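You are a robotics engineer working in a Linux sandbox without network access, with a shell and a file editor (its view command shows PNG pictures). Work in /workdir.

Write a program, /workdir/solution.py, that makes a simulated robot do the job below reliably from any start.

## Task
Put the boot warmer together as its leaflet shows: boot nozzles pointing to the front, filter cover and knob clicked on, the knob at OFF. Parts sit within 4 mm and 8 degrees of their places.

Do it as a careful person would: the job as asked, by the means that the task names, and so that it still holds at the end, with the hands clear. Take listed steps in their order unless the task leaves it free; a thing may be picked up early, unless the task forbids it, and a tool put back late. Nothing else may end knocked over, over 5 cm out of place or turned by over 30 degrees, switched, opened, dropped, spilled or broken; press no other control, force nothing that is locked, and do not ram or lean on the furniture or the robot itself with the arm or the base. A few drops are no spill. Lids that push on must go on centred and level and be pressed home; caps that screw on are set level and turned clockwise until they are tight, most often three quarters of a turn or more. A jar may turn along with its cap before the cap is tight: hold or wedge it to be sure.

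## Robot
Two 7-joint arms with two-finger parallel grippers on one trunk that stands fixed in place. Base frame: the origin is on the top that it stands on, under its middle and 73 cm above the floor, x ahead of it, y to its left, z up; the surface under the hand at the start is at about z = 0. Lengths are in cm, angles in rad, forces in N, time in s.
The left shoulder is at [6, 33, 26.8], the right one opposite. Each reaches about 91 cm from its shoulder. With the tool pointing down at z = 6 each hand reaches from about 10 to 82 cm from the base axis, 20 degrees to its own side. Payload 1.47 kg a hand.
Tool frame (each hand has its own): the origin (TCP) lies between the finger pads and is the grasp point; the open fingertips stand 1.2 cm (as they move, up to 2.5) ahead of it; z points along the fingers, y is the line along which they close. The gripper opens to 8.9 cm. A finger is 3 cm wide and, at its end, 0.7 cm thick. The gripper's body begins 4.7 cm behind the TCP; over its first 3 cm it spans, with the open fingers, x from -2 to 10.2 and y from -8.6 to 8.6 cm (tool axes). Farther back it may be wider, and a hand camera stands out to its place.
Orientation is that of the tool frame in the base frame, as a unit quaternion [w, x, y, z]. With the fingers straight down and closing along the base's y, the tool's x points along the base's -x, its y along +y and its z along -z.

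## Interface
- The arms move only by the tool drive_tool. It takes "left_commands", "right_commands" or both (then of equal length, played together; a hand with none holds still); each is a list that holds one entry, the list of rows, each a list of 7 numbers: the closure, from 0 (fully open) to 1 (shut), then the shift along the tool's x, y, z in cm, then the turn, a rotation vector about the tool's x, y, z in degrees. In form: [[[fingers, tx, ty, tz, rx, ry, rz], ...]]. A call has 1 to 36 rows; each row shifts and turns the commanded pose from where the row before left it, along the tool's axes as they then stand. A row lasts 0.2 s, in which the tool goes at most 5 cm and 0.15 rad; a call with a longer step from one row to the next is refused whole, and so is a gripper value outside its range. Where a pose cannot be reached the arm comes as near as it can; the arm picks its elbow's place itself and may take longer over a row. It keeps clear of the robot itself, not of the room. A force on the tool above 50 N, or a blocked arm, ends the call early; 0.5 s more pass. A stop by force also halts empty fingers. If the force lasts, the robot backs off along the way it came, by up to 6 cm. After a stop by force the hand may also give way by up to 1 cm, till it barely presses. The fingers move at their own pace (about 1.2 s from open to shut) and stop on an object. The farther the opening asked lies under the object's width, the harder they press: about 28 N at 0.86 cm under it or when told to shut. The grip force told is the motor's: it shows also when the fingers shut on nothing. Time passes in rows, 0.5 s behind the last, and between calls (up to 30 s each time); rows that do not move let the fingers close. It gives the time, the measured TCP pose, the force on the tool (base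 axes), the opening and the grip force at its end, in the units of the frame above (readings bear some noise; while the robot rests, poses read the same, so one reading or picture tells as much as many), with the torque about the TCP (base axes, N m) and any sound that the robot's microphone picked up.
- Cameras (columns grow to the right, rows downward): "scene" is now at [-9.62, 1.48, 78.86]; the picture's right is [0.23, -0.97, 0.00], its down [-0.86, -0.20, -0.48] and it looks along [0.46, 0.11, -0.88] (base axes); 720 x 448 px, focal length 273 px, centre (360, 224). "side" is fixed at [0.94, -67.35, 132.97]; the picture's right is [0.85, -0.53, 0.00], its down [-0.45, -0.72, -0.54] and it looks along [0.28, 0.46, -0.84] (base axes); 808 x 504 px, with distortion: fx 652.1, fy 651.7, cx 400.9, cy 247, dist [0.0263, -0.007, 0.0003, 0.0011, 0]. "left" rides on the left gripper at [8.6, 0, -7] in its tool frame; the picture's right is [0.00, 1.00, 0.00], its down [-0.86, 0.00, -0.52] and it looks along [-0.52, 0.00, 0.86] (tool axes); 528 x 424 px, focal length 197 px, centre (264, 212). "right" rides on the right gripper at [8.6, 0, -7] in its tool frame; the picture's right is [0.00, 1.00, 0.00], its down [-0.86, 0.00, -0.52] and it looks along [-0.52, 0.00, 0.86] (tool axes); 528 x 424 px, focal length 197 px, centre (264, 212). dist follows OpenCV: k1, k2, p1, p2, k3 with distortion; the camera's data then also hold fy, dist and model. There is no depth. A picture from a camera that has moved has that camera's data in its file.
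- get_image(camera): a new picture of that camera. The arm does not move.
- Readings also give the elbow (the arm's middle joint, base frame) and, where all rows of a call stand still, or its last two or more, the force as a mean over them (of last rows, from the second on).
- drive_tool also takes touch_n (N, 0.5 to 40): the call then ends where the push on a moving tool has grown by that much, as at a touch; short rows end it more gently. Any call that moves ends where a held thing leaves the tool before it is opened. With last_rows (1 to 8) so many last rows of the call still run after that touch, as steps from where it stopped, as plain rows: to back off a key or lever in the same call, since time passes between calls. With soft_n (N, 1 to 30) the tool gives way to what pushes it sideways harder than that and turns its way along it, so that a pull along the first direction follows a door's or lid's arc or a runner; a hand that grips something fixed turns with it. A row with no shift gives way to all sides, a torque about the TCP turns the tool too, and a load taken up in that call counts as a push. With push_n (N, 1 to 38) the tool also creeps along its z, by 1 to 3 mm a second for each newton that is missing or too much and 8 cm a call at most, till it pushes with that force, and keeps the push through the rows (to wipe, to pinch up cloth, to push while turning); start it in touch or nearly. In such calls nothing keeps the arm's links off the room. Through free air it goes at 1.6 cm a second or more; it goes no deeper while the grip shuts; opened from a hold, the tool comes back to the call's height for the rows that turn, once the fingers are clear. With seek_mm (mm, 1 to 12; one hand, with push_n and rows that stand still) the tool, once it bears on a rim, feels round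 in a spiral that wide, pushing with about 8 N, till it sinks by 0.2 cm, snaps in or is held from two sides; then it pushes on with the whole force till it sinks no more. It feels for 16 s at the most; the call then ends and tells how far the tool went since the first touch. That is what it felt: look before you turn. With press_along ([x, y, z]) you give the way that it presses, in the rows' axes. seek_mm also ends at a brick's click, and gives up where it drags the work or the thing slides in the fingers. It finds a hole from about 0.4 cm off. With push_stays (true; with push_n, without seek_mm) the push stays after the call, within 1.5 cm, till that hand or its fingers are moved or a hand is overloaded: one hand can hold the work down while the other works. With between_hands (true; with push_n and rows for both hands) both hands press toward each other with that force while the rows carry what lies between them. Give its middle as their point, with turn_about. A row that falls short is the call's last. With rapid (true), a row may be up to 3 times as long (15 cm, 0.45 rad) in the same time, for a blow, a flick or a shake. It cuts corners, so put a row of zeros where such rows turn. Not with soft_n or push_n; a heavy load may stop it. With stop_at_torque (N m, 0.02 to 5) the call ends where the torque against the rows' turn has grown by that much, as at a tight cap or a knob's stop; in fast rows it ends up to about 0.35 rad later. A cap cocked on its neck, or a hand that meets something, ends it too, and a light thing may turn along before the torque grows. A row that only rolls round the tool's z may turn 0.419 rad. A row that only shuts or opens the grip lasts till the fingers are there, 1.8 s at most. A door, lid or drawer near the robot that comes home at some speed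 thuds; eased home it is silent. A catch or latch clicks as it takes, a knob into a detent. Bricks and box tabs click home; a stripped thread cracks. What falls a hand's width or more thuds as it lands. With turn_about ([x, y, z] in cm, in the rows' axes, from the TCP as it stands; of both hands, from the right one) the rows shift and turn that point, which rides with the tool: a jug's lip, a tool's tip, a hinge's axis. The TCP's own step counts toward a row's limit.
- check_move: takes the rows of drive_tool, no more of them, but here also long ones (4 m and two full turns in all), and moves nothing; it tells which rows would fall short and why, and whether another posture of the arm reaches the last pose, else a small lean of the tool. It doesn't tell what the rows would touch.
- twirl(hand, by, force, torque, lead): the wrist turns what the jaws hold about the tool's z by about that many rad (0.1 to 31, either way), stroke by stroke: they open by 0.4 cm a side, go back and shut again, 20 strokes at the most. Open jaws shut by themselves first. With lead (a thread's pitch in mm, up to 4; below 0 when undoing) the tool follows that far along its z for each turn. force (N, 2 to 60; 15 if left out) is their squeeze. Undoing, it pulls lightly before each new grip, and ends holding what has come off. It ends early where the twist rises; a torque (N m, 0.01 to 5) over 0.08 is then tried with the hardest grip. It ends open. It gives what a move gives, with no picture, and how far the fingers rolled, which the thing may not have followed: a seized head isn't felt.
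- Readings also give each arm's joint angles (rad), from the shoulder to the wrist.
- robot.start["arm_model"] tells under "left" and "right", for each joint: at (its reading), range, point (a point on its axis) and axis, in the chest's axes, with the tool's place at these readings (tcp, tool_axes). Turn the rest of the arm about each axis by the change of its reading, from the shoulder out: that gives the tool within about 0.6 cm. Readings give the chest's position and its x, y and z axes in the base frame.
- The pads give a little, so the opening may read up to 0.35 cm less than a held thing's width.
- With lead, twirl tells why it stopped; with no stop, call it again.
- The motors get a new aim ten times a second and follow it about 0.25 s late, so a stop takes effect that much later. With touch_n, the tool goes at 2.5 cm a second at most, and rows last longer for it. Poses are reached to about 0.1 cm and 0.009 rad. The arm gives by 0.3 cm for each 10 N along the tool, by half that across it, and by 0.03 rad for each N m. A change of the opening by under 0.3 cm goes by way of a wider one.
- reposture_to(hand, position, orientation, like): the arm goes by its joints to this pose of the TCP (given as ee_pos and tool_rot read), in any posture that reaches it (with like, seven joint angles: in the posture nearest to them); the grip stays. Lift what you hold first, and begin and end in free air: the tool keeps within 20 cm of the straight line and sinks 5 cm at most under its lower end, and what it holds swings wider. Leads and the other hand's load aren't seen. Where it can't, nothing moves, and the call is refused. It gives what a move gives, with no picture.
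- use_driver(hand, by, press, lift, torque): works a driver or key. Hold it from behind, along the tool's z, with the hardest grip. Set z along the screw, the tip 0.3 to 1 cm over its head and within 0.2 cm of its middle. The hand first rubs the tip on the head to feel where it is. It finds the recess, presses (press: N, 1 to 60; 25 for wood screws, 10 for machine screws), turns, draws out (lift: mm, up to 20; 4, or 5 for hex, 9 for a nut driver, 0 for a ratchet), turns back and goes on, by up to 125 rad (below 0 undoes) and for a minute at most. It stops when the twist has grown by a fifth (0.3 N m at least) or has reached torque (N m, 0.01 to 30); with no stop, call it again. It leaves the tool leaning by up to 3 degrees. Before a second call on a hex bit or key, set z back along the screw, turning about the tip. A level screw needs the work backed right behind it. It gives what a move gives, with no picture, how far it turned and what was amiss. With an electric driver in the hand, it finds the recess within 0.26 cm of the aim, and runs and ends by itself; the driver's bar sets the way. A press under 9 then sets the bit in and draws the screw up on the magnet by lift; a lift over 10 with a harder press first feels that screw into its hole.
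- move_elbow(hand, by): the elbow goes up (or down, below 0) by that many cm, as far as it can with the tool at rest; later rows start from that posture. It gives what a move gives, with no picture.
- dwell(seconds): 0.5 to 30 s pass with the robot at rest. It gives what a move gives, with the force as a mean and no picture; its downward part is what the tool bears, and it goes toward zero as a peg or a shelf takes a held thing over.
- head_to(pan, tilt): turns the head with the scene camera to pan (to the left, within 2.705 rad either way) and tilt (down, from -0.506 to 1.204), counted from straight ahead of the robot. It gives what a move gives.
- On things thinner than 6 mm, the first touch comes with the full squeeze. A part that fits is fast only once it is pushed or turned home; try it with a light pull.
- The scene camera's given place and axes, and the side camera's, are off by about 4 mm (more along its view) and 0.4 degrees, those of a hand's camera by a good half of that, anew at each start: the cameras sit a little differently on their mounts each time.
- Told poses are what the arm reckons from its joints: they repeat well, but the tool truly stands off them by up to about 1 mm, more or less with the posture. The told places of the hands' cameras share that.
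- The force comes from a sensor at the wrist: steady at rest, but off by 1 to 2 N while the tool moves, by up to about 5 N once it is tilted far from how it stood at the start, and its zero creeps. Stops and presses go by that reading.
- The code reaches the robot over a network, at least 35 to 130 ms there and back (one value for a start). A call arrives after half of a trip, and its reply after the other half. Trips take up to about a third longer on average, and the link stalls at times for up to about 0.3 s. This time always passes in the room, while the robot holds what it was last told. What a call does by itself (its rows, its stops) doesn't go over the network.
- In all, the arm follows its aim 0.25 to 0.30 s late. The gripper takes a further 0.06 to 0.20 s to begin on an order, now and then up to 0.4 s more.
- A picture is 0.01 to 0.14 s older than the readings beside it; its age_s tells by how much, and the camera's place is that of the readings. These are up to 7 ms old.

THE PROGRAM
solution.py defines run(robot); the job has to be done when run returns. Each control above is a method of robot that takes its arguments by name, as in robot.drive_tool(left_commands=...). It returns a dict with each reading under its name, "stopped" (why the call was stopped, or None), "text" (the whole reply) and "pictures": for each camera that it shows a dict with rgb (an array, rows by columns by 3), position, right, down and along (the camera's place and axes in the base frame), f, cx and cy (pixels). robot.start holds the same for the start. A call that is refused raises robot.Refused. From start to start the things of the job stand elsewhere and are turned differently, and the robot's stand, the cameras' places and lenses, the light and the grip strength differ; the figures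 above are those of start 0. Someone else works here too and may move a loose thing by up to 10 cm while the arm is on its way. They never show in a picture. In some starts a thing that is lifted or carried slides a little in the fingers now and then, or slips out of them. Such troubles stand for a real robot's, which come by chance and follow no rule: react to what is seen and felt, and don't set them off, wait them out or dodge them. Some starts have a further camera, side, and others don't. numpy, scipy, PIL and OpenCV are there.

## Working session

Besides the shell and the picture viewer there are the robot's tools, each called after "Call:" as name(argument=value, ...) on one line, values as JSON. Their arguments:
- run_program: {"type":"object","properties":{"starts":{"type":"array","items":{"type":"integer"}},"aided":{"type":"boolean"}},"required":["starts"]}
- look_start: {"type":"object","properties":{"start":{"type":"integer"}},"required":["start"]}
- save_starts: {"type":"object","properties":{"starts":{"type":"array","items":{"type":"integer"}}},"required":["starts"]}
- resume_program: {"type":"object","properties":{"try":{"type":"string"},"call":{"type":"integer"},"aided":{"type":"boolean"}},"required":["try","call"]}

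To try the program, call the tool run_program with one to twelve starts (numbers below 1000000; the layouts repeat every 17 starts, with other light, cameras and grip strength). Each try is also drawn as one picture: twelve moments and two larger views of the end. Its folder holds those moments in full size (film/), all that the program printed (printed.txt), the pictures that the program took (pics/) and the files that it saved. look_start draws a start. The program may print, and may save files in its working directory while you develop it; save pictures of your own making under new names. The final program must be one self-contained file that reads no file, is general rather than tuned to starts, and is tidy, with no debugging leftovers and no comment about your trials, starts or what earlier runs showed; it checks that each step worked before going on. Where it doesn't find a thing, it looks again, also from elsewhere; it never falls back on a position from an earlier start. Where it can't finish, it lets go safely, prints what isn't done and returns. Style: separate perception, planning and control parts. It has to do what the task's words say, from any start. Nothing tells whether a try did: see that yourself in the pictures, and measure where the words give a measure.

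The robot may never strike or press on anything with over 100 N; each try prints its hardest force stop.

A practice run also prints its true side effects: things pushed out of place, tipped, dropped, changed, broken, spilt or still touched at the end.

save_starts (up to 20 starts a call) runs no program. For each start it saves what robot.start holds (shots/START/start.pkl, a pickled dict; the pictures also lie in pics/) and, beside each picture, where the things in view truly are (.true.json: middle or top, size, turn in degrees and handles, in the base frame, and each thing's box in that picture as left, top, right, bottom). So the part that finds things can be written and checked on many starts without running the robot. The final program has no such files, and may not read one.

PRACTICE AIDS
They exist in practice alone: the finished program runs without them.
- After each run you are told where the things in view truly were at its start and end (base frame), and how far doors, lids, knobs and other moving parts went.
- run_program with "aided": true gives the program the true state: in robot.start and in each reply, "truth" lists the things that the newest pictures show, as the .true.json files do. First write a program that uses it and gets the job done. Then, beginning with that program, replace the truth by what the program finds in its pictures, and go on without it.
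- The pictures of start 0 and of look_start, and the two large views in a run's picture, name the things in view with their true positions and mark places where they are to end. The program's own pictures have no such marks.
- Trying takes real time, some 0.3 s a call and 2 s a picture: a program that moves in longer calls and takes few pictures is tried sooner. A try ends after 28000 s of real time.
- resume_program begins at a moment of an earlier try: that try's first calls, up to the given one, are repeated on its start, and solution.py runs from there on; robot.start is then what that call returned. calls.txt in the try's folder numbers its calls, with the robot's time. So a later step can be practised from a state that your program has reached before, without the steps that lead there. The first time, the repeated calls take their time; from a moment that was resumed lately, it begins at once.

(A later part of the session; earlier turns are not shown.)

```bash
cd /workdir; cat src/s15_arm.py src/s30_planning.py
```

```text
class Arm:
    """The kinematics of one arm, worked out for many postures at a time."""

    LEVER = 30.0  # cm that weigh as much as one radian

    def __init__(self, model, chest):
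        self.zero = np.array(model["at"], float)
        self.low, self.high = np.array(model["range"], float).T
        self.points = apply(chest, model["point"])
        self.axes = unit(np.array(model["axis"]) @ chest[:3, :3].T)
        self.tool = chest @ pose(Rotation.from_matrix(np.array(model["tool_axes"]).T).as_matrix(), model["tcp"])
        self.shoulder = self.points[1]
        _, shoulder, crook, elbow, wrist, _, flange = self.points
        back = self.axes[4] * np.sign(self.axes[4] @ (elbow - wrist))
        self.housing = Boxes([shift(*shoulder) @ turn(Z, a) for a in range(0, 180, 30)], [(9.6, 2.6, 6.5)] * 6)
        balls = [(1, (shoulder + crook) / 2, 8.0), (2, crook, 7.0), (2, elbow, 9.0),
                 (3, wrist + 27 * back, 7.0), (3, wrist + 18 * back, 6.5), (4, wrist + 9 * back, 7.5), (4, wrist, 7.5),
                 (5, flange - 9 * self.tool[:3, 2], 5.5), (5, flange - 3 * self.tool[:3, 2], 4.8)]
        self.ball_links, self.ball_centres, self.ball_radii = (np.array(column) for column in zip(*balls))

    def _motions(self, q):
        """How each link has moved from the model's posture."""
        R = Rotation.from_rotvec(((q - self.zero)[..., None] * self.axes).reshape(-1, 3)).as_matrix()
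        M = np.tile(np.eye(4), (len(q), 7, 1, 1))
        M[..., :3, :3] = R.reshape(-1, 7, 3, 3)
        M[..., :3, 3] = self.points - np.einsum("njab,jb->nja", M[..., :3, :3], self.points)
        for j in range(1, 7):
            M[:, j] = M[:, j - 1] @ M[:, j]
        return M

    def tools(self, q):
        return self._motions(np.atleast_2d(q))[:, 6] @ self.tool

    def balls(self, q):
        """The centres of the balls that wrap the links."""
        M = self._motions(np.atleast_2d(q))[:, self.ball_links]
        return np.einsum("njab,jb->nja", M[..., :3, :3], self.ball_centres) + M[..., :3, 3]

    def boxes(self, q):
        """Boxes over the links, from the wrist back, and over the shoulder's housing."""
        cubes = Boxes([shift(*c) for c in self.balls(q)[0]], np.repeat(0.85 * self.ball_radii[:, None], 3, 1))
        return cubes[::-1] + self.housing

    def _jacobians(self, q):
        M = self._motions(q)
        tools = M[:, 6] @ self.tool
        axes = np.einsum("njab,jb->nja", M[..., :3, :3], self.axes)
        levers = tools[:, None, :3, 3] - np.einsum("njab,jb->nja", M[..., :3, :3], self.points) - M[..., :3, 3]
        return tools, np.concatenate([np.cross(axes, levers) / self.LEVER, axes], 2).transpose(0, 2, 1)

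    def follow(self, targets, seeds):
        """The postures next to the seeds that reach the targets, and which of them do. The third joint rests."""
        q = np.array(np.broadcast_to(seeds, (len(targets), 7)))
        miss = np.ones(len(q))
        for _ in range(40):
            busy = np.nonzero(miss > 3e-4)[0]
            if not len(busy):
                break
            tools, J = self._jacobians(q[busy])
            J[:, :, 2] = 0
            error = np.c_[(targets[busy, :3, 3] - tools[:, :3, 3]) / self.LEVER,
                          rotation_vector(targets[busy, :3, :3] @ tools[:, :3, :3].transpose(0, 2, 1))]
            miss[busy] = np.linalg.norm(error, axis=1)
            JT = J.transpose(0, 2, 1)
            step = (JT @ np.linalg.solve(J @ JT + 1e-3 * np.eye(6), error[..., None]))[..., 0]
            q[busy] += step * np.minimum(1, 0.6 / (np.abs(step).max(1, keepdims=True) + 1e-9))
        return q, (miss < 2e-3) & self._within(q)

    def _within(self, q):
        return ((q > self.low + 0.08) & (q < self.high - 0.08)).all(1)

    def solve(self, targets):
        """The easiest elbow-up posture for each target, and its strain: infinite where there is none."""
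        best, least = np.zeros((len(targets), 7)), np.full(len(targets), np.inf)
        wrists = targets[:, :3, 3] - 25 * targets[:, :3, 2] - self.shoulder
        for roll in (0.0, 1.3, -1.3):
            todo = np.nonzero(least > 0.6)[0]
            if not len(todo):
                break
            seeds = np.tile([0, 0, 0, 1.3, roll, 1.3, 0], (len(todo), 1))
            seeds[:, 0] = self.axes[0, 2] * np.arctan2(wrists[todo, 1], wrists[todo, 0])
            turned = self.tools(seeds)[:, :3, :3].transpose(0, 2, 1) @ targets[todo, :3, :3]
            seeds[:, 6] = (self.axes[6] @ self.tool[:3, 2]
                           * np.arctan2(turned[:, 1, 0] - turned[:, 0, 1], turned[:, 0, 0] + turned[:, 1, 1]))
            q, _ = self.follow(targets[todo], seeds)
            q[:, 4::2] = (q[:, 4::2] + np.pi) % (2 * np.pi) - np.pi
            q, reached = self.follow(targets[todo], np.clip(q, self.low, self.high))
            strain = np.where(reached, self.strain(q), np.inf)
            better = strain < least[todo]
            best[todo[better]], least[todo[better]] = q[better], strain[better]
        return best, least

    def strain(self, q):
        """Grows near the joints' stops, near singular postures and with a twisted forearm."""
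        room = np.minimum(q - self.low, self.high - q)
        agility = np.linalg.svd(self._jacobians(q)[1], compute_uv=False)[:, -1]
        return ((np.maximum(1 - room / 0.5, 0) ** 2).sum(1) * 2 + np.maximum(1 - agility / 0.25, 0) ** 2 * 4
                + 0.12 * q[:, 4] ** 2 + 0.02 * q[:, 6] ** 2)


# ======================================================================================
# Planning: routes through the room, viewpoints, and how to take each part to its place
# ======================================================================================

CRUISE = 14.5  # between places, the hand and its load stay above the tallest loose part
STAND_OFF = 11.0  # from this far back the hand looks at what it will take or has let go
HOVER = 3.0  # from this far up it aims what it holds
LIFT = 4.5  # this takes a part out of any socket
PLAY = 0.7  # room between an open finger and the part
DETOUR = 2.5  # the drawback of handling a part once more
PARKING = {"left": shift(14, 60, 40) @ turn(Z, 250) @ DOWN, "right": shift(14, -60, 40) @ turn(Z, 110) @ DOWN}


class Mover:
    """An arm in its surroundings, with the fingers at one opening and perhaps a load between them."""

    def __init__(self, arm, obstacles, gap, load=None):
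        self.arm, self.obstacles = arm, obstacles
        self.hand = hand_boxes(gap) + (load or Boxes())
        self.outline = self.hand.corners().reshape(-1, 3)

    def link_room(self, q):
        """How far the links stay from the obstacles, the arm's own column aside."""
        balls = self.arm.balls(q)
        others = self.obstacles[np.linalg.norm(self.obstacles.poses[:, :2, 3] - self.arm.shoulder[:2], axis=1) > 1]
        return (others.distance(balls.reshape(-1, 3)).reshape(len(q), -1) - self.arm.ball_radii).min(1)

    def room(self, q):
        return np.minimum(self.hand.clearance(self.arm.tools(q), self.obstacles + self.arm.housing), self.link_room(q) + 1.0)

    def _raised(self, q, level):
        """The posture straight above q in which nothing hangs lower than the level, as far as the arm gets."""
        T = self.arm.tools(q)[0]
        rise = max(level - apply(T, self.outline)[:, 2].min(), 0)
        above, reached = self.arm.follow(np.array([shift(z=share * rise) @ T for share in (1, 0.7, 0.4)]), q)
        return above[reached.argmax()] if reached.any() and rise else q

    def _bends(self, a, b):
        """Postures to pass through on the way from a to b: none, on the straight line, or nearer the robot."""
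        yield []
        middle = (a + b) / 2
        T, ends = self.arm.tools(middle)[0], self.arm.tools([a, b])[:, :3, 3].mean(0)
        hub = np.array([self.arm.shoulder[0] + 30, 0.8 * self.arm.shoulder[1], ends[2] + 4])
        for point in (ends, (ends + hub) / 2, hub):
            q, reached = self.arm.follow(pose(T[:3, :3], point)[None], middle)
            if reached[0]:
                yield [q[0]]

    @staticmethod
    def _stretches(*keys):
        return [np.linspace(p, q, int(np.abs(q - p).max() / 0.04) + 2)
                for p, q in zip(keys, keys[1:]) if np.abs(q - p).max() > 1e-3]

    def _keeps(self, stretches, room):
        return not stretches or self.room(np.concatenate(stretches)).min() > room

    def route(self, start, goal):
        """Stretches of postures that lead up, across and down from one posture to another, or None."""
        ends = np.minimum(self.room(np.array([start, goal])) - 0.15, 0.5)
        if np.abs(goal - start).max() < 0.25 and self._keeps(self._stretches(start, goal), ends.min()):
            return self._stretches(start, goal)
        for room in (2.5, 1.0):
            for rise in (0, 5, 10, 15, 20, 27, 35):
                a, b = (self._raised(q, CRUISE + rise) for q in (start, goal))
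                up, down = self._stretches(start, a), self._stretches(b, goal)
                if self._keeps(up, ends[0]) and self._keeps(down, ends[1]):
                    for bend in self._bends(a, b):
                        if self._keeps(self._stretches(a, *bend, b), room):
                            return up + self._stretches(a, *bend, b) + down
        return None


def viewpoint(target, distance, azimuth, elevation, lead=12.0):
    """The tool pose whose camera stands at this bearing from the target.

    The target then shows lead degrees off the tool's axis, toward the fingers.
    """
    bearing = turn(Z, azimuth) @ turn(Y, 90 - elevation)
    T = bearing @ turn(Y, -lead) @ turn(X, 180)
    T[:3, 3] = target + distance * bearing[:3, 2] - T[:3, :3] @ CAMERA_MOUNT[:3, 3]
    return T


def opening_for(width):
    return min(width + 2 * PLAY, OPEN_GAP)


def reaching_hand(width):
    """The room that the hand takes up while it comes in along its axis and shuts on that width."""
    opening = opening_for(width)
    palms = [palm_boxes(opening).at(shift(z=-back)) for back in np.linspace(0, STAND_OFF, 4)]
    return sum(palms, finger_boxes(opening) + finger_boxes(width)[[0, 4]])


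# Where on the pads a part's grip point may lie: to the side, and behind the tips.
PAD_SPOTS = [(0, 0.6), (0.6, 0.6), (-0.6, 0.6), (0, 0.15), (1.1, 0.4), (-1.1, 0.4)]


def pad_drawback(kind, grasps, width):
    """Grows as the pads bear on less of the part, and farther from the line along which it is pushed home."""
    cells = ground_grid((-1.35, 1.4), (0.15, 2.6), 0.3).reshape(-1, 3)
    pad = np.c_[cells[:, 0], cells[:, 2], fingertip(width) - cells[:, 1]]
    points = pad @ grasps[:, :3, :3].transpose(0, 2, 1) + grasps[:, None, :3, 3]
    bearing = kind.boxes.distance(points.reshape(-1, 3)).reshape(len(grasps), -1) < 0
    area = 0.09 * bearing.sum(1) + 1e-6
    centre = 0.09 * (points * bearing[..., None]).sum(1) / area[:, None]
    return np.where(area > 0.6, 3 / area + 0.4 * np.hypot(centre[:, 0], centre[:, 1]), np.inf)


@cache
def grasps_of(kind):
    """For each width: tool poses in the part's frame and their drawbacks, by approach and by spot on the pads."""
    groups = {}
    for axis, width, drawback, points in kind.grips:
        first = X if abs(axis @ Z) > 0.9 else -Z
        for (rank, point), side, angle in itertools.product(enumerate(points), (1, -1), range(0, 360, 15)):
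            z = apply(turn(axis, angle), first)
            T = pose(np.array([np.cross(side * axis, z), side * axis, z]).T, point)
            groups.setdefault(width, []).append([(T @ shift(-aside, 0, behind - fingertip(width)),
                                                  drawback + 0.05 * rank + 0.2 * abs(aside)) for aside, behind in PAD_SPOTS])
    grasps = {}
    for width, rows in groups.items():
        poses, costs = (np.array([[entry[k] for entry in row] for row in rows]) for k in (0, 1))
        flat = poses.reshape(-1, 4, 4)
        free = ((palm_boxes(width).clearance(flat, kind.boxes, 1) > 0.6)
                & (finger_boxes(width + 0.3).clearance(flat, kind.boxes, 1) > 0))
        grasps[width] = poses, costs + np.where(free, pad_drawback(kind, flat, width), np.inf).reshape(costs.shape)
    return grasps


def crowding(room, wanted, least):
    """The drawback of having so little room."""
    return np.where(room > least, 3 * np.maximum(1 - room / wanted, 0) ** 2, np.inf)


@dataclass
class Transfer:
    """A way to take a thing to a goal. The grasp is the tool's pose in the part's frame."""
    cost: float
    side: str
    thing: Thing
    grasp: np.ndarray
    width: float
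    goal: np.ndarray
    at_pick: np.ndarray
    at_goal: np.ndarray
    place: Place = None
    backs_out: bool = False

    @property
    def pick(self):
        return self.thing.pose @ self.grasp

    @property
    def lifted(self):
        """Where the route sets off: straight above the pick, or back along the fingers if something overhangs it."""
        return shift(z=LIFT) @ self.pick @ shift(z=-STAND_OFF * self.backs_out)

    @property
    def clear_of_part(self):
        """How far back from the pick the fingertips are still short of the part."""
        skin = apply(inverse(self.grasp), self.thing.kind.skin)
        return min(fingertip(self.width) - skin[np.abs(skin[:, 0]) < 2.2, 2].min() + 2.0, STAND_OFF - 3)

    @property
    def load(self):
        return self.thing.kind.boxes.at(inverse(self.grasp))

    @property
    def hover(self):
        return shift(z=HOVER + (self.place.slide if self.place else 0)) @ self.goal @ self.grasp


class Planner:
    """Chooses grasps. It reckons with one arm at work and the other one parked."""

    def __init__(self, arms):
        self.arms = arms
        self.parked = {side: arm.solve(PARKING[side][None])[0][0] for side, arm in arms.items()}
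        self.shoulders = sum((arm.housing for arm in arms.values()), Boxes())

    def _mover(self, scene, side, without, gap, load=None):
        other = HANDS[side == "left"]
        idle = self.arms[other].boxes(self.parked[other]) + hand_boxes(OPEN_GAP).at(PARKING[other])
        return Mover(self.arms[side], scene.ground + scene.wall + scene.solids(without) + idle, gap, load)

    @staticmethod
    def _stance(scene, tools, width):
        """The drawback of the hand's slant: infinite if it points upward or the fingertips meet the ground."""
        slant = np.arccos(np.clip(-tools[..., 2, 2], -1, 1))
        corners = np.array([(x, y, fingertip(width), 1) for x in (-1.6, 1.6)
                            for y in np.array([-1, 1]) * (opening_for(width) / 2 + 0.75)])
        tips = np.einsum("...ij,cj->...ci", tools[..., :3, :], corners)
        above = (tips[..., 2] - scene.height(tips.reshape(-1, 3)).reshape(tips.shape[:-1])).min(-1)
        return np.where((slant < 1.65) & (above > 0.15), 1.2 * slant ** 2 + 0.6 * slant ** 4, np.inf)

    def cramp(self, scene, thing, tools, width):
        """The drawback of what stands around the hand at these poses."""
        hand = reaching_hand(width)
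        others = scene.fixtures() + scene.wall + self.shoulders + boxes_of(t for t in scene.loose if t is not thing)
        floor = scene.ground + (BASE_BOXES + BASE_FITTINGS).at(scene.base)
        return (crowding(hand.clearance(tools, others, 1.5), 1.5, 0.25)
                + crowding(hand.clearance(tools, boxes_of(scene.assembled()), 0.8), 0.8, 0.15)
                + crowding(hand.clearance(tools, floor, 0.3), 0.3, 0.03) / 3
                + crowding(palm_boxes(opening_for(width)).clearance(tools, floor, 1.5), 1.5, 0.4))

    def _postures(self, scene, side, thing, tools):
        q, strain = self.arms[side].solve(tools)
        return q, strain + crowding(self._mover(scene, side, thing, OPEN_GAP).link_room(q), 3.0, 0.0)

    def _options(self, scene, thing, goals, place):
        for width, (grasps, costs) in grasps_of(thing.kind).items():
            costs = costs + self._stance(scene, thing.pose @ grasps, width)
            usable = np.isfinite(costs)
            costs[usable] += self.cramp(scene, thing, thing.pose @ grasps[usable], width)
            grasps, costs = (values[np.isfinite(costs).any(1)] for values in (grasps, costs))
            if not len(grasps):
                continue
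            both = np.array([costs + self._stance(scene, goal @ grasps, width) for goal in goals])
            for side in self.arms:
                at_pick, effort = self._postures(scene, side, thing, thing.pose @ grasps[:, 0])
                totals = both.min(2) + effort
                ranks = totals.argsort(1).argsort(1)
                g, n = np.nonzero(np.isfinite(totals) & (ranks < max(400 // len(goals), 25)))
                if not len(n):
                    continue
                chosen = grasps[n, both[g, n].argmin(1)]
                at_goal, effort = self._postures(scene, side, thing, goals[g] @ chosen)
                totals = (totals[g, n] + effort + self.cramp(scene, thing, goals[g] @ chosen, width)
                          + 0.04 * ((at_goal - at_pick[n]) ** 2).sum(1))
                yield from (Transfer(totals[k], side, thing, chosen[k], width, goals[g[k]], at_pick[n[k]], at_goal[k], place)
                            for k in np.nonzero(np.isfinite(totals))[0])

    def _rehearse(self, scene, transfer):
        """Whether the arm can do every leg of a transfer."""
        arm, back = self.arms[transfer.side], shift(z=-STAND_OFF)
        stops = [transfer.pick @ back, shift(z=LIFT) @ transfer.pick, transfer.lifted,
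                 transfer.hover, transfer.goal @ transfer.grasp @ back]
        q, reached = arm.follow(np.array(stops), np.repeat([transfer.at_pick, transfer.at_goal], (3, 2), 0))
        empty = self._mover(scene, transfer.side, None, opening_for(transfer.width))
        laden = self._mover(scene, transfer.side, transfer.thing, transfer.width, transfer.load)
        return (reached.all() and laden.room(np.r_[np.linspace(q[1], q[2], 5), q[3:4]]).min() > 0.2
                and empty.link_room(q).min() > 0 and laden.route(q[2], q[3]) is not None
                and empty.route(self.parked[transfer.side], q[0]) is not None)

    def _best(self, scene, options, rank=lambda option: option.cost):
        """The best of some transfers that works."""
        ways = (replace(option, backs_out=backs_out) for option in sorted(options, key=rank)[:30] for backs_out in (False, True))
        return next((way for way in ways if self._rehearse(scene, way)), None)

    def _fittings(self, scene, thing, place):
        if thing.kind is KNOB and thing.pose[2, 2] < 0.7:
            return []
        return list(self._options(scene, thing, np.array([scene.base @ place.pose @ S for S in place.turns]), place))

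    @staticmethod
    def free_spots(scene, thing, count=4):
        """Level spots with room around them, well apart."""
        points = apply(scene.board, ground_grid((-24, 26), (-70, 70), 2.0)).reshape(-1, 3)
        points[:, 2] = scene.height(points)
        reach = np.ptp(thing.kind.shape.vertices, axis=0).max() / 2 + 1
        rim = [points + reach * turn(Z, angle)[:3, 0] for angle in range(0, 360, 45)]
        level = np.all([(scene.height(p) == points[:, 2]) & (scene.table.distance(p * [1, 1, 0] - 4 * Z) < -0.9)
                        for p in rim], 0) & (points[:, 2] < 2)
        room = np.minimum(scene.solids(thing).distance(points + Z), -scene.table.grown((0, 0, 50)).distance(points) + 3)
        appeal = np.where(level & (room > reach + 1), np.minimum(room, 14) - 0.03 * np.abs(points - thing.middle).sum(1), -np.inf)
        spots = []
        while len(spots) < count and np.isfinite(appeal.max()):
            spots.append(points[appeal.argmax()])
            appeal[np.linalg.norm(points - spots[-1], axis=1) < 12] = -np.inf
        return spots

    def _set_downs(self, scene, thing, rest):
        """Transfers that leave a thing resting in a certain way on a free spot."""
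        turns = [rest @ S for S in thing.kind.symmetries]
        turns = [T for k, T in enumerate(turns) if not any(T[2, :3] @ other[2, :3] > 0.95 for other in turns[:k])]
        goals = [shift(*spot) @ turn(Z, yaw) @ T for spot in self.free_spots(scene, thing)
                 for yaw in range(0, 360, 45) for T in turns]
        return list(self._options(scene, thing, np.array(goals), None)) if goals else []

    def _effort_from(self, scene, thing, T, place):
        """How hard a thing would be to fit if it lay elsewhere: at once, or after standing it up."""
        moved = Thing(thing.kind, T)
        scene = replace(scene, loose=[moved if other is thing else other for other in scene.loose])
        direct = min((option.cost for option in self._fittings(scene, moved, place)), default=np.inf)
        return direct if direct < np.inf or T[2, 2] > 0.9 else 2 * DETOUR + 10 * np.arccos(T[2, 2])

    def _regrasp(self, scene, thing, place):
        """The best transfer that sets a thing down to be gripped anew, its cost including what follows."""
        now = max(thing.kind.rests, key=lambda rest: max((rest @ S)[2, :3] @ thing.pose[2, :3] for S in thing.kind.symmetries))
        candidates = []
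        for rest in sorted(thing.kind.rests, key=lambda rest: (rest is not now and rest[2, 2] < 0.99, -rest[2, 2])):
            if rest is not now and rest[2, 2] < 0.99 and min((c.cost for c in candidates), default=np.inf) < 4 * DETOUR:
                break
            by_heading = {}
            for option in sorted(self._set_downs(scene, thing, rest), key=lambda option: option.cost):
                by_heading.setdefault(() if rest[2, 2] > 0.99 else tuple(option.goal[:2, 2].round(1)), []).append(option)
            for options in by_heading.values():
                best = self._best(scene, options[:8])
                if best:
                    candidates.append(replace(best, cost=best.cost + DETOUR + self._effort_from(scene, thing, best.goal, place)))
        return min(candidates, key=lambda option: option.cost, default=None)

    def _clearing(self, scene, thing, place):
        """The best transfer that takes a neighbour out of a thing's way, its cost including what follows."""
        candidates = []
        for other in scene.loose:
            if other is not thing and np.linalg.norm(other.middle - thing.middle) < 14:
                cleared = replace(scene, loose=[t for t in scene.loose if t is not other])
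                effort = self._effort_from(cleared, thing, thing.pose, place)
                best = self._best(scene, self._set_downs(scene, other, other.kind.rests[0])) if effort < 2 * DETOUR else None
                if best:
                    candidates.append(replace(best, cost=best.cost + DETOUR + effort))
        return min(candidates, key=lambda option: option.cost, default=None)

    def put_aside(self, scene, transfer, joints):
        """The same transfer with a new goal: a free spot, on which the part rests as it did before."""
        kind, side = transfer.thing.kind, transfer.side
        spots = [shift(*spot) @ turn(Z, yaw) @ shift(*-transfer.thing.middle) @ transfer.thing.pose
                 for spot in self.free_spots(scene, transfer.thing, 8) for yaw in range(0, 360, 30)]
        goals = np.array([settled(kind, T, scene) for T in spots]).reshape(-1, 4, 4)
        q, effort = self._postures(scene, side, None, goals @ transfer.grasp)
        effort += self.cramp(scene, None, shift(z=0.5) @ goals @ transfer.grasp, transfer.width)
        laden = self._mover(scene, side, None, transfer.width, transfer.load)
        for k in np.argsort(effort)[:np.isfinite(effort).sum()]:
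            aside = replace(transfer, goal=goals[k], at_goal=q[k], place=None)
            above, reached = self.arms[side].follow(aside.hover[None], q[k])
            if reached[0] and laden.route(joints, above[0]) is not None:
                return aside
        return None

    def viewpoints(self, scene, point, sides, load=None, count=3):
        """A hand, and poses from which it sees a point from different sides. Earlier sides are favoured."""
        tools = np.array([viewpoint(point, distance, azimuth, elevation) for distance in (27, 34)
                          for elevation in (58, 72) for azimuth in range(0, 360, 30)])
        sights = point - (tools @ CAMERA_MOUNT)[:, :3, 3]
        around = point + np.array([Z, 2 * X, -2 * X, 2 * Y, -2 * Y]) + Z
        blockers = scene.solids()[scene.solids().distances(point[None])[:, 0] > 2.5]
        hidden = np.array([blockers.hide(point - sight, around).mean() for sight in sights])
        tours = []
        for rank, side in enumerate(sides):
            mover = self._mover(scene, side, None, OPEN_GAP, load)
            q, strain = self.arms[side].solve(tools)
            high = np.array([apply(T, mover.outline)[:, 2].min() for T in tools]) > CRUISE - 1
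            costs = np.where(high & (mover.room(q) > 2.5), strain + 2 * hidden + np.linalg.norm(sights, axis=1) / 20, np.inf)
            chosen, total = [], 0.5 * rank
            while len(chosen) < count and np.isfinite(costs.min()):
                chosen.append(costs.argmin())
                total += costs.min() - 10
                costs = costs + 4 * np.maximum(1 - np.linalg.norm(unit(sights) - unit(sights[chosen[-1]]), axis=1) / 0.7, 0)
            tours.append((total, side, [tools[k] for k in sorted(chosen, key=lambda k: q[k, 6])]))
        return min(tours, key=lambda tour: tour[0])[1:]

    def next_transfer(self, scene, place, busy):
        """What to do next to fill a place: fit a part, or first make that easier. The busy hand is favoured."""
        things = [thing for thing in scene.loose if thing.kind is place.kind]
        options = [option for thing in things for option in self._fittings(scene, thing, place)]
        plans = [self._best(scene, options, lambda option: option.cost - 0.2 * (option.side == busy))]
        for detour, thing in itertools.product((self._clearing, self._regrasp), things):
            if min((plan.cost for plan in plans if plan), default=np.inf) > 2 * DETOUR:
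                plans.append(detour(scene, thing, place))
        return min((plan for plan in plans if plan), key=lambda plan: plan.cost, default=None)
```

```bash
cd /workdir; sed -n 1,330p src/s20_perception.py
```

```text
# ======================================================================================
# Perception: colours, outlines, and the search for things in the hand cameras' pictures
# ======================================================================================

# Colours against the table's: the ranges of tint, warmth and brightness (all logarithms), and how they fade out.
PALETTE = {
    "table": ((-0.03, 0.005, 0.012), (-0.025, 0.015, 0.02), (-1.5, 0.3, 0.2)),
    "wood": ((0.085, 0.17, 0.03), (0.22, 0.46, 0.045), (-1.6, 0.3, 0.2)),
    "dark": ((0.045, 0.07, 0.016), (-0.07, 0.06, 0.04), (-4.0, -0.65, 0.1)),
    "grey": ((0.045, 0.08, 0.016), (-0.07, 0.08, 0.04), (-4.0, 0.12, 0.12)),
    "white": ((0.04, 0.1, 0.025), (0.0, 0.1, 0.04), (0.1, 0.9, 0.1)),
    "teal": ((-1.6, -0.35, 0.09), (0.0, 0.25, 0.08), (-3.5, -0.3, 0.2)),
    "orange": ((0.38, 0.7, 0.06), (0.35, 1.1, 0.12), (-2.5, 0.1, 0.2)),
}
PART_COLOURS = ("grey", "white", "teal", "orange")


def shades(rgb):
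    """Tint, warmth and brightness."""
    red, green, blue = np.moveaxis(np.log(rgb + 4.0), -1, 0)
    return np.stack([red - green + 0.4 * (blue - green), green - blue, (red + green + blue) / 3], -1)


@dataclass
class Camera:
    """What has been learnt about a hand's camera: how it sits on its mount, and how the table looks to it."""
    correction: np.ndarray = field(default_factory=pose)
    table: np.ndarray = None


class View:
    """A picture from a hand's camera. The robot's boxes say what of the robot was in the way."""

    def __init__(self, picture, camera, tool, robot):
        axes = np.array([picture["right"], picture["down"], picture["along"]]).T
        self.told = pose(Rotation.from_matrix(axes).as_matrix(), picture["position"])
        self.camera, self.tool, self.robot = camera, tool, robot
        self.rgb, self.focal = picture["rgb"], picture["f"]
        self.centre = np.array([picture["cx"], picture["cy"]]) - 0.5
        self.size = np.array(self.rgb.shape[1::-1])

    @property
    def pose(self):
        return self.told @ self.camera.correction

    @property
    def eye(self):
        return self.pose[:3, 3]

    def project(self, points):
        """Pixels and depths."""
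        local = apply(inverse(self.pose), points)
        return local[..., :2] / np.maximum(local[..., 2:], 0.1) * self.focal + self.centre, local[..., 2]

    def frames(self, pixels, depth):
        return (depth > 1) & ((pixels > 3) & (pixels < self.size - 4)).all(-1)

    def sees(self, points, blockers=Boxes()):
        seen = self.frames(*self.project(points))
        seen[seen] = ~(self.robot + blockers).hide(self.eye, points[seen])
        return seen

    def read(self, image, points):
        """An image's values where the points show."""
        column, row = np.moveaxis(np.clip(self.project(points)[0].round(), 0, self.size - 1).astype(int), -1, 0)
        return image[row, column]

    def smooth(self, sigma):
        return cv2.GaussianBlur(self.rgb.astype(np.float32), (0, 0), sigma)

    @cached_property
    def sharp(self):
        return self.smooth(0.6)

    @cached_property
    def likenesses(self):
        """How well each pixel matches each colour, from 0 to 255."""
        image = self.smooth(0.9)
        channels = cv2.split(shades(image) - self.camera.table.astype(np.float32))
        grain, images = (1.0 / (image[..., 1] + 4)) ** 2, {}
        for name, ranges in PALETTE.items():
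            off = sum((values - np.clip(values, low, high)) ** 2 / (fade ** 2 + grain)
                      for values, (low, high, fade) in zip(channels, ranges))
            images[name] = (255 * np.exp(-off / 2)).astype(np.uint8)
        return images

    @cached_property
    def shares(self):
        """How likely each pixel is to show each colour rather than another, from 0 to 255."""
        names = ("table", "wood", *PART_COLOURS)
        total = sum(self.likeness(name) for name in names) + 0.02
        return {name: (self.likenesses[name] / total).astype(np.uint8) for name in names}

    def likeness(self, colour):
        return self.likenesses[colour] * np.float32(1 / 255)

    def share(self, *colours):
        return sum(self.shares[name] * np.float32(1 / 255) for name in colours)


def ground_grid(x_range, y_range, step, z=0.0):
    x, y = np.meshgrid(np.arange(*x_range, step), np.arange(*y_range, step), indexing="ij")
    return np.stack([x, y, np.full(x.shape, float(z))], -1)


def learn_table_colour(camera, views):
    """Takes the table's colour from the ground right before the robot."""
    points = ground_grid((9, 21), (-40, 40), 0.7).reshape(-1, 3)
    samples = np.concatenate([shades(view.read(view.smooth(1.5), points[view.sees(points, COLUMNS + MAST)]))
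                              for view in views if view.camera is camera])
    middle = np.median(samples, 0)
    for width in (0.06, 0.03, 0.02):
        plain = samples[np.linalg.norm(samples[:, :2] - middle[:2], axis=1) < width]
        middle = np.median(plain, 0)
    camera.table = np.r_[middle[:2], np.percentile(plain[:, 2], 60)]


def mosaic(views, points, image_of, blockers=Boxes()):
    """The mean of some image over the views that see each point, and how many do."""
    flat = points.reshape(-1, 3)
    total, count = np.zeros(len(flat)), np.zeros(len(flat))
    for view in views:
        seen = view.sees(flat, blockers)
        total[seen] += view.read(image_of(view), flat[seen])
        count += seen
    return (total / np.maximum(count, 1)).reshape(points.shape[:-1]), count.reshape(points.shape[:-1])


# ---- Outlines ----------------------------------------------------------------------

RIM, CREASE, MARK = range(3)
SURE = 0.33  # a fit of this quality is taken for the thing itself


def outline(shape, T, view, blockers):
    """The visible points on a shape's lines, with their pixels, outward normals and type of line."""
    eye = apply(inverse(T), view.eye)
    facing = np.einsum("ekj,ej->ek", shape.edge_normals, eye - shape.edges[:, 0]) > 0
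    rim = facing[:, 0] != facing[:, 1]
    drawn = rim | (shape.is_crease & facing[:, 0])
    marked = np.einsum("ij,ij->i", shape.mark_normals, unit(eye - shape.marks[:, 0])) > 0.25
    lines = np.concatenate([np.where(facing[:, 0, None, None], shape.edges, shape.edges[:, ::-1])[drawn],
                            shape.marks[marked]])
    types = np.r_[np.where(rim[drawn], RIM, CREASE), np.full(marked.sum(), MARK)]
    ends, depth = view.project(apply(T, lines))
    run = ends[:, 1] - ends[:, 0]
    length = np.linalg.norm(run, axis=1)
    counts = np.where((length > 1.5) & (depth.max(1) > 1), np.clip(length / 3, 1, 80), 0).astype(int)
    line = np.repeat(np.arange(len(lines)), counts)
    along = (np.arange(len(line)) - np.repeat(np.cumsum(counts) - counts, counts) + 0.5) / counts[line]
    points = lines[line, 0] + along[:, None] * (lines[line, 1] - lines[line, 0])
    keep = view.sees(apply(T, points), blockers) & ~shape.hides(eye, points)
    line, points = line[keep], apply(T, points[keep])
    pixels = view.project(points)[0]
    tangents = unit(view.project(points + 0.1 * unit(lines[line, 1] - lines[line, 0]) @ T[:3, :3].T)[0] - pixels)
    return points, pixels, tangents @ np.array([[0, 1], [-1, 0]]), types[line]


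def sample(image, pixels):
    return cv2.remap(image, pixels.astype(np.float32), None, cv2.INTER_LINEAR, borderMode=cv2.BORDER_REPLICATE)


class Tracer:
    """Looks for a shape's lines in one view."""

    def __init__(self, shape, view, blockers, colour=None):
        self.shape, self.view, self.blockers, self.colour = shape, view, blockers, colour

    def measure(self, T, reach):
        """For each point on the lines: the pixels to the nearest edge, its trust, and how a twist changes that."""
        points, pixels, normals, types = outline(self.shape, T, self.view, self.blockers)
        if not len(points):
            return np.zeros(0), np.zeros(0), np.zeros((0, 6))
        steps = np.arange(-reach - 1, reach + 1.01, 0.5)
        across = pixels[:, None] + steps[:, None] * normals[:, None]
        tangents = normals[:, None, ::-1] * [1, -1]
        before, on, after = (sample(self.view.sharp, across + k * tangents) for k in (-1.2, 0, 1.2))
        profile = (before + on + after) / 3
        slope = profile[:, 2:] - profile[:, :-2]
        strength = np.where((types == MARK)[:, None], np.maximum(slope.sum(2), 0) / 1.7, np.linalg.norm(slope, axis=2))
        skew = np.linalg.norm(after - before, axis=2)[:, 1:-1] / 2.4
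        trust = strength ** 2 / (strength ** 2 + 4 * skew ** 2 + (2 + 0.03 * profile[:, 1:-1].mean(2)) ** 2)
        appeal = np.sqrt(strength) * trust * np.exp(-0.5 * (steps[1:-1] / reach) ** 2)
        if self.colour:
            mask = self.view.shares[self.colour]
            inside, outside = (sample(mask, across[:, 1:-1] + k * normals[:, None]) / 255 for k in (-1.5, 1.5))
            appeal *= np.where((types == RIM)[:, None], 0.35 + np.maximum(inside - outside, -0.25), 1)
        peak = (strength[:, 1:-1] >= strength[:, :-2]) & (strength[:, 1:-1] > strength[:, 2:])
        row, best = np.arange(len(points)), np.where(peak, appeal[:, 1:-1], -1).argmax(1) + 1
        low, top, high = (strength[row, best + k] for k in (-1, 0, 1))
        offsets = steps[best + 1] + np.clip(0.25 * (low - high) / np.minimum(low - 2 * top + high, -1e-6), -0.5, 0.5)
        depth = self.view.project(points)[1]
        lean = -((pixels - self.view.centre) * normals).sum(1)
        pull = np.c_[normals * self.view.focal, lean] / depth[:, None] @ self.view.pose[:3, :3].T
        levers = points - apply(T, self.shape.middle)
        return offsets, trust[row, best] * peak.any(1), np.c_[pull, np.cross(levers, pull)]

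    def _zoom(self, T):
        """Near the camera, the same error of the model spans more pixels."""
        return np.clip(24 / np.linalg.norm(apply(T, self.shape.middle) - self.view.eye), 1, 2)

    def equations(self, T, reach):
        reach *= self._zoom(T)
        offsets, trust, J = self.measure(T, reach)
        weights = trust / (1 + (offsets / (0.35 * reach)) ** 2) ** 2
        return (J.T * weights) @ J, J.T @ (weights * offsets)

    def support(self, T):
        """How many of the line's points lie on an edge, and how many there are."""
        zoom = self._zoom(T)
        offsets, trust, _ = self.measure(T, 1.5 * zoom)
        return (trust * np.exp(-0.5 * (offsets / (0.6 * zoom)) ** 2)).sum(), len(offsets)


def stiffness(shifts, degrees, axes=np.eye(3)):
    """How firmly a pose is believed, given its spreads along and about three axes."""
    frame = np.kron(np.eye(2), axes)
    return frame @ np.diag(np.r_[np.broadcast_to(shifts, 3), np.radians(np.broadcast_to(degrees, 3))] ** -2.0) @ frame.T


@dataclass
class Fit:
    pose: np.ndarray
    hits: float
    points: int

    @property
    def quality(self):
        return self.hits / (self.points + 10)

    @property
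    def merit(self):
        return self.hits - 0.3 * self.points


def fit(tracers, guess, belief, reaches=(5, 4, 3, 2, 1.5, 1.5), believed=None):
    """The pose near a guess at which a shape's lines lie on the pictures' edges."""
    T, middle = guess, tracers[0].shape.middle
    believed = guess if believed is None else believed
    for reach in reaches:
        A, b = (sum(terms) for terms in zip(*(tracer.equations(T, reach) for tracer in tracers)))
        twist = np.linalg.solve(A + belief, b + belief @ twist_between(T, believed, middle))
        T = nudge(T, twist, apply(T, middle))
    return Fit(T, *np.sum([tracer.support(T) for tracer in tracers], 0))


def calibrate(views, base, blockers=Boxes()):
    """Sets how the cameras sit on their mounts so that all views agree on the base. Gives the base's fit."""
    cameras = list({id(view.camera): view.camera for view in views}.values())
    tracers = [Tracer(BASE, view, blockers) for view in views]
    level = shift(*base[:2, 3], BOARD_TOP) @ turn(Z, heading(base[:3, 0]))
    size = 6 + 6 * len(cameras)
    for reach in (6, 4, 3, 2, 1.5, 1.5):
        A, b, pivot = np.zeros((size, size)), np.zeros(size), apply(base, BASE.middle)
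        A[:6, :6] = stiffness((5, 5, 0.03), (0.05, 0.05, 10))
        b[:6] = A[:6, :6] @ twist_between(base, level, BASE.middle)
        for k, camera in enumerate(cameras, 1):
            own = slice(6 * k, 6 * k + 6)
            A[own, own] = stiffness(0.1, 0.12)
            b[own] = A[own, own] @ twist_between(camera.correction, pose())
            for tracer in (t for t in tracers if t.view.camera is camera):
                R = tracer.view.pose[:3, :3]
                M = np.zeros((6, size))
                M[:, :6], M[:, own] = np.eye(6), -np.kron(np.eye(2), R)
                M[:3, 6 * k + 3:6 * k + 6] = -np.cross(R.T, pivot - tracer.view.eye).T
                A_view, b_view = tracer.equations(base, reach)
                A, b = A + M.T @ A_view @ M, b + M.T @ b_view
        twists = np.linalg.solve(A, b).reshape(-1, 6)
        base = nudge(base, twists[0], pivot)
        for camera, twist in zip(cameras, twists[1:]):
            camera.correction = camera.correction @ nudge(pose(), twist, np.zeros(3))
    return Fit(base, *np.sum([tracer.support(base) for tracer in tracers], 0))


# ---- The base, the board and the room ------------------------------------------------

def match_rectangle(evidence, grid, half_x, half_y):
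    """Where an upright rectangle is best filled by the evidence, with little of it around."""
    step = grid[1, 0, 0] - grid[0, 0, 0]
    reach = np.hypot(half_x, half_y) + 4
    around = ground_grid((-reach // step * step, reach + step), (-reach // step * step, reach + step), step)
    best = (-np.inf, None)
    for yaw in range(-90, 90, 3):
        beyond = (np.abs(apply(turn(Z, -yaw), around)[..., :2]) - (half_x, half_y)).max(2)
        kernel = np.where(beyond < 0, 1.0, np.where(beyond < 3, -1.0, 0.0))
        anchor = np.unravel_index(np.linalg.norm(around, axis=2).argmin(), beyond.shape)[::-1]
        score = cv2.filter2D(evidence, -1, kernel, anchor=tuple(map(int, anchor)), borderType=cv2.BORDER_CONSTANT)
        if score.max() > best[0]:
            best = score.max(), shift(*grid.reshape(-1, 3)[score.argmax(), :2]) @ turn(Z, yaw)
    return best[1]


def find_base(views, blockers=COLUMNS + MAST):
    grid = ground_grid((8, 75), (-65, 65), 0.8, BOARD_TOP + BASE_TOP)
    dark, count = mosaic(views, grid, lambda view: view.share("grey"), blockers)
    spot = shift(z=BOARD_TOP) @ match_rectangle((2 * dark - 1) * (count > 0), grid, 10, 15)
    return fit_base(views, [spot @ S for S in spins(2)], blockers)


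def fit_base(views, guesses, blockers):
    """The base's best fit from starting points in and around the guesses."""
    tracers = [Tracer(BASE, view, blockers, "grey") for view in views if view.sees(apply(guesses[0], BASE.vertices)).any()]
    belief = stiffness((3, 3, 0.1), (0.2, 0.2, 10))
    return max((fit(tracers, guess @ shift(x, y), belief) for guess in guesses
                for x, y in itertools.product((-0.8, 0, 0.8), repeat=2)), key=lambda found: found.merit)


def find_board(views, base):
    blockers = COLUMNS + MAST + BASE_BOXES.at(base)
    grid = ground_grid((8, 75), (-85, 85), 0.8, BOARD_TOP)
    wood, _ = mosaic(views, grid, lambda view: view.share("wood") - view.share("table"), blockers)
    spot = match_rectangle(wood, grid, 16.5, 44)
    spot = max((spot @ S for S in spins(2)), key=lambda T: T[:3, 0] @ base[:3, 0])
    tracers = [Tracer(BOARD, view, blockers, "wood") for view in views]
    return fit(tracers, spot, stiffness((3, 3, 0.02), (0.02, 0.02, 5)), (8, 6, 4, 3, 2, 1.5))


def find_leaflet(views, board):
    """The leaflet's stand, somewhere behind the board."""
    panel = apply(LEAFLET_PANEL, ground_grid((-21, 21.1), (1, 30), 1.5)[..., [2, 0, 1]].reshape(-1, 3))
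    spots = [board @ shift(x, y) for x in np.arange(14, 30, 0.8) for y in np.arange(-24, 24.1, 0.8)]
    points = np.array([apply(spot, panel) for spot in spots])
    score = np.zeros(len(spots))
    for view in views:
        paper = view.share("white") - 3 * view.share("table", "wood")
        score += (view.read(paper, points) * view.frames(*view.project(points))).sum(1)
    tracers = [Tracer(LEAFLET, view, BOARD_BOXES.at(board), "white") for view in views]
    belief = stiffness((2, 2, 0.05), (0.1, 0.1, 8))
```

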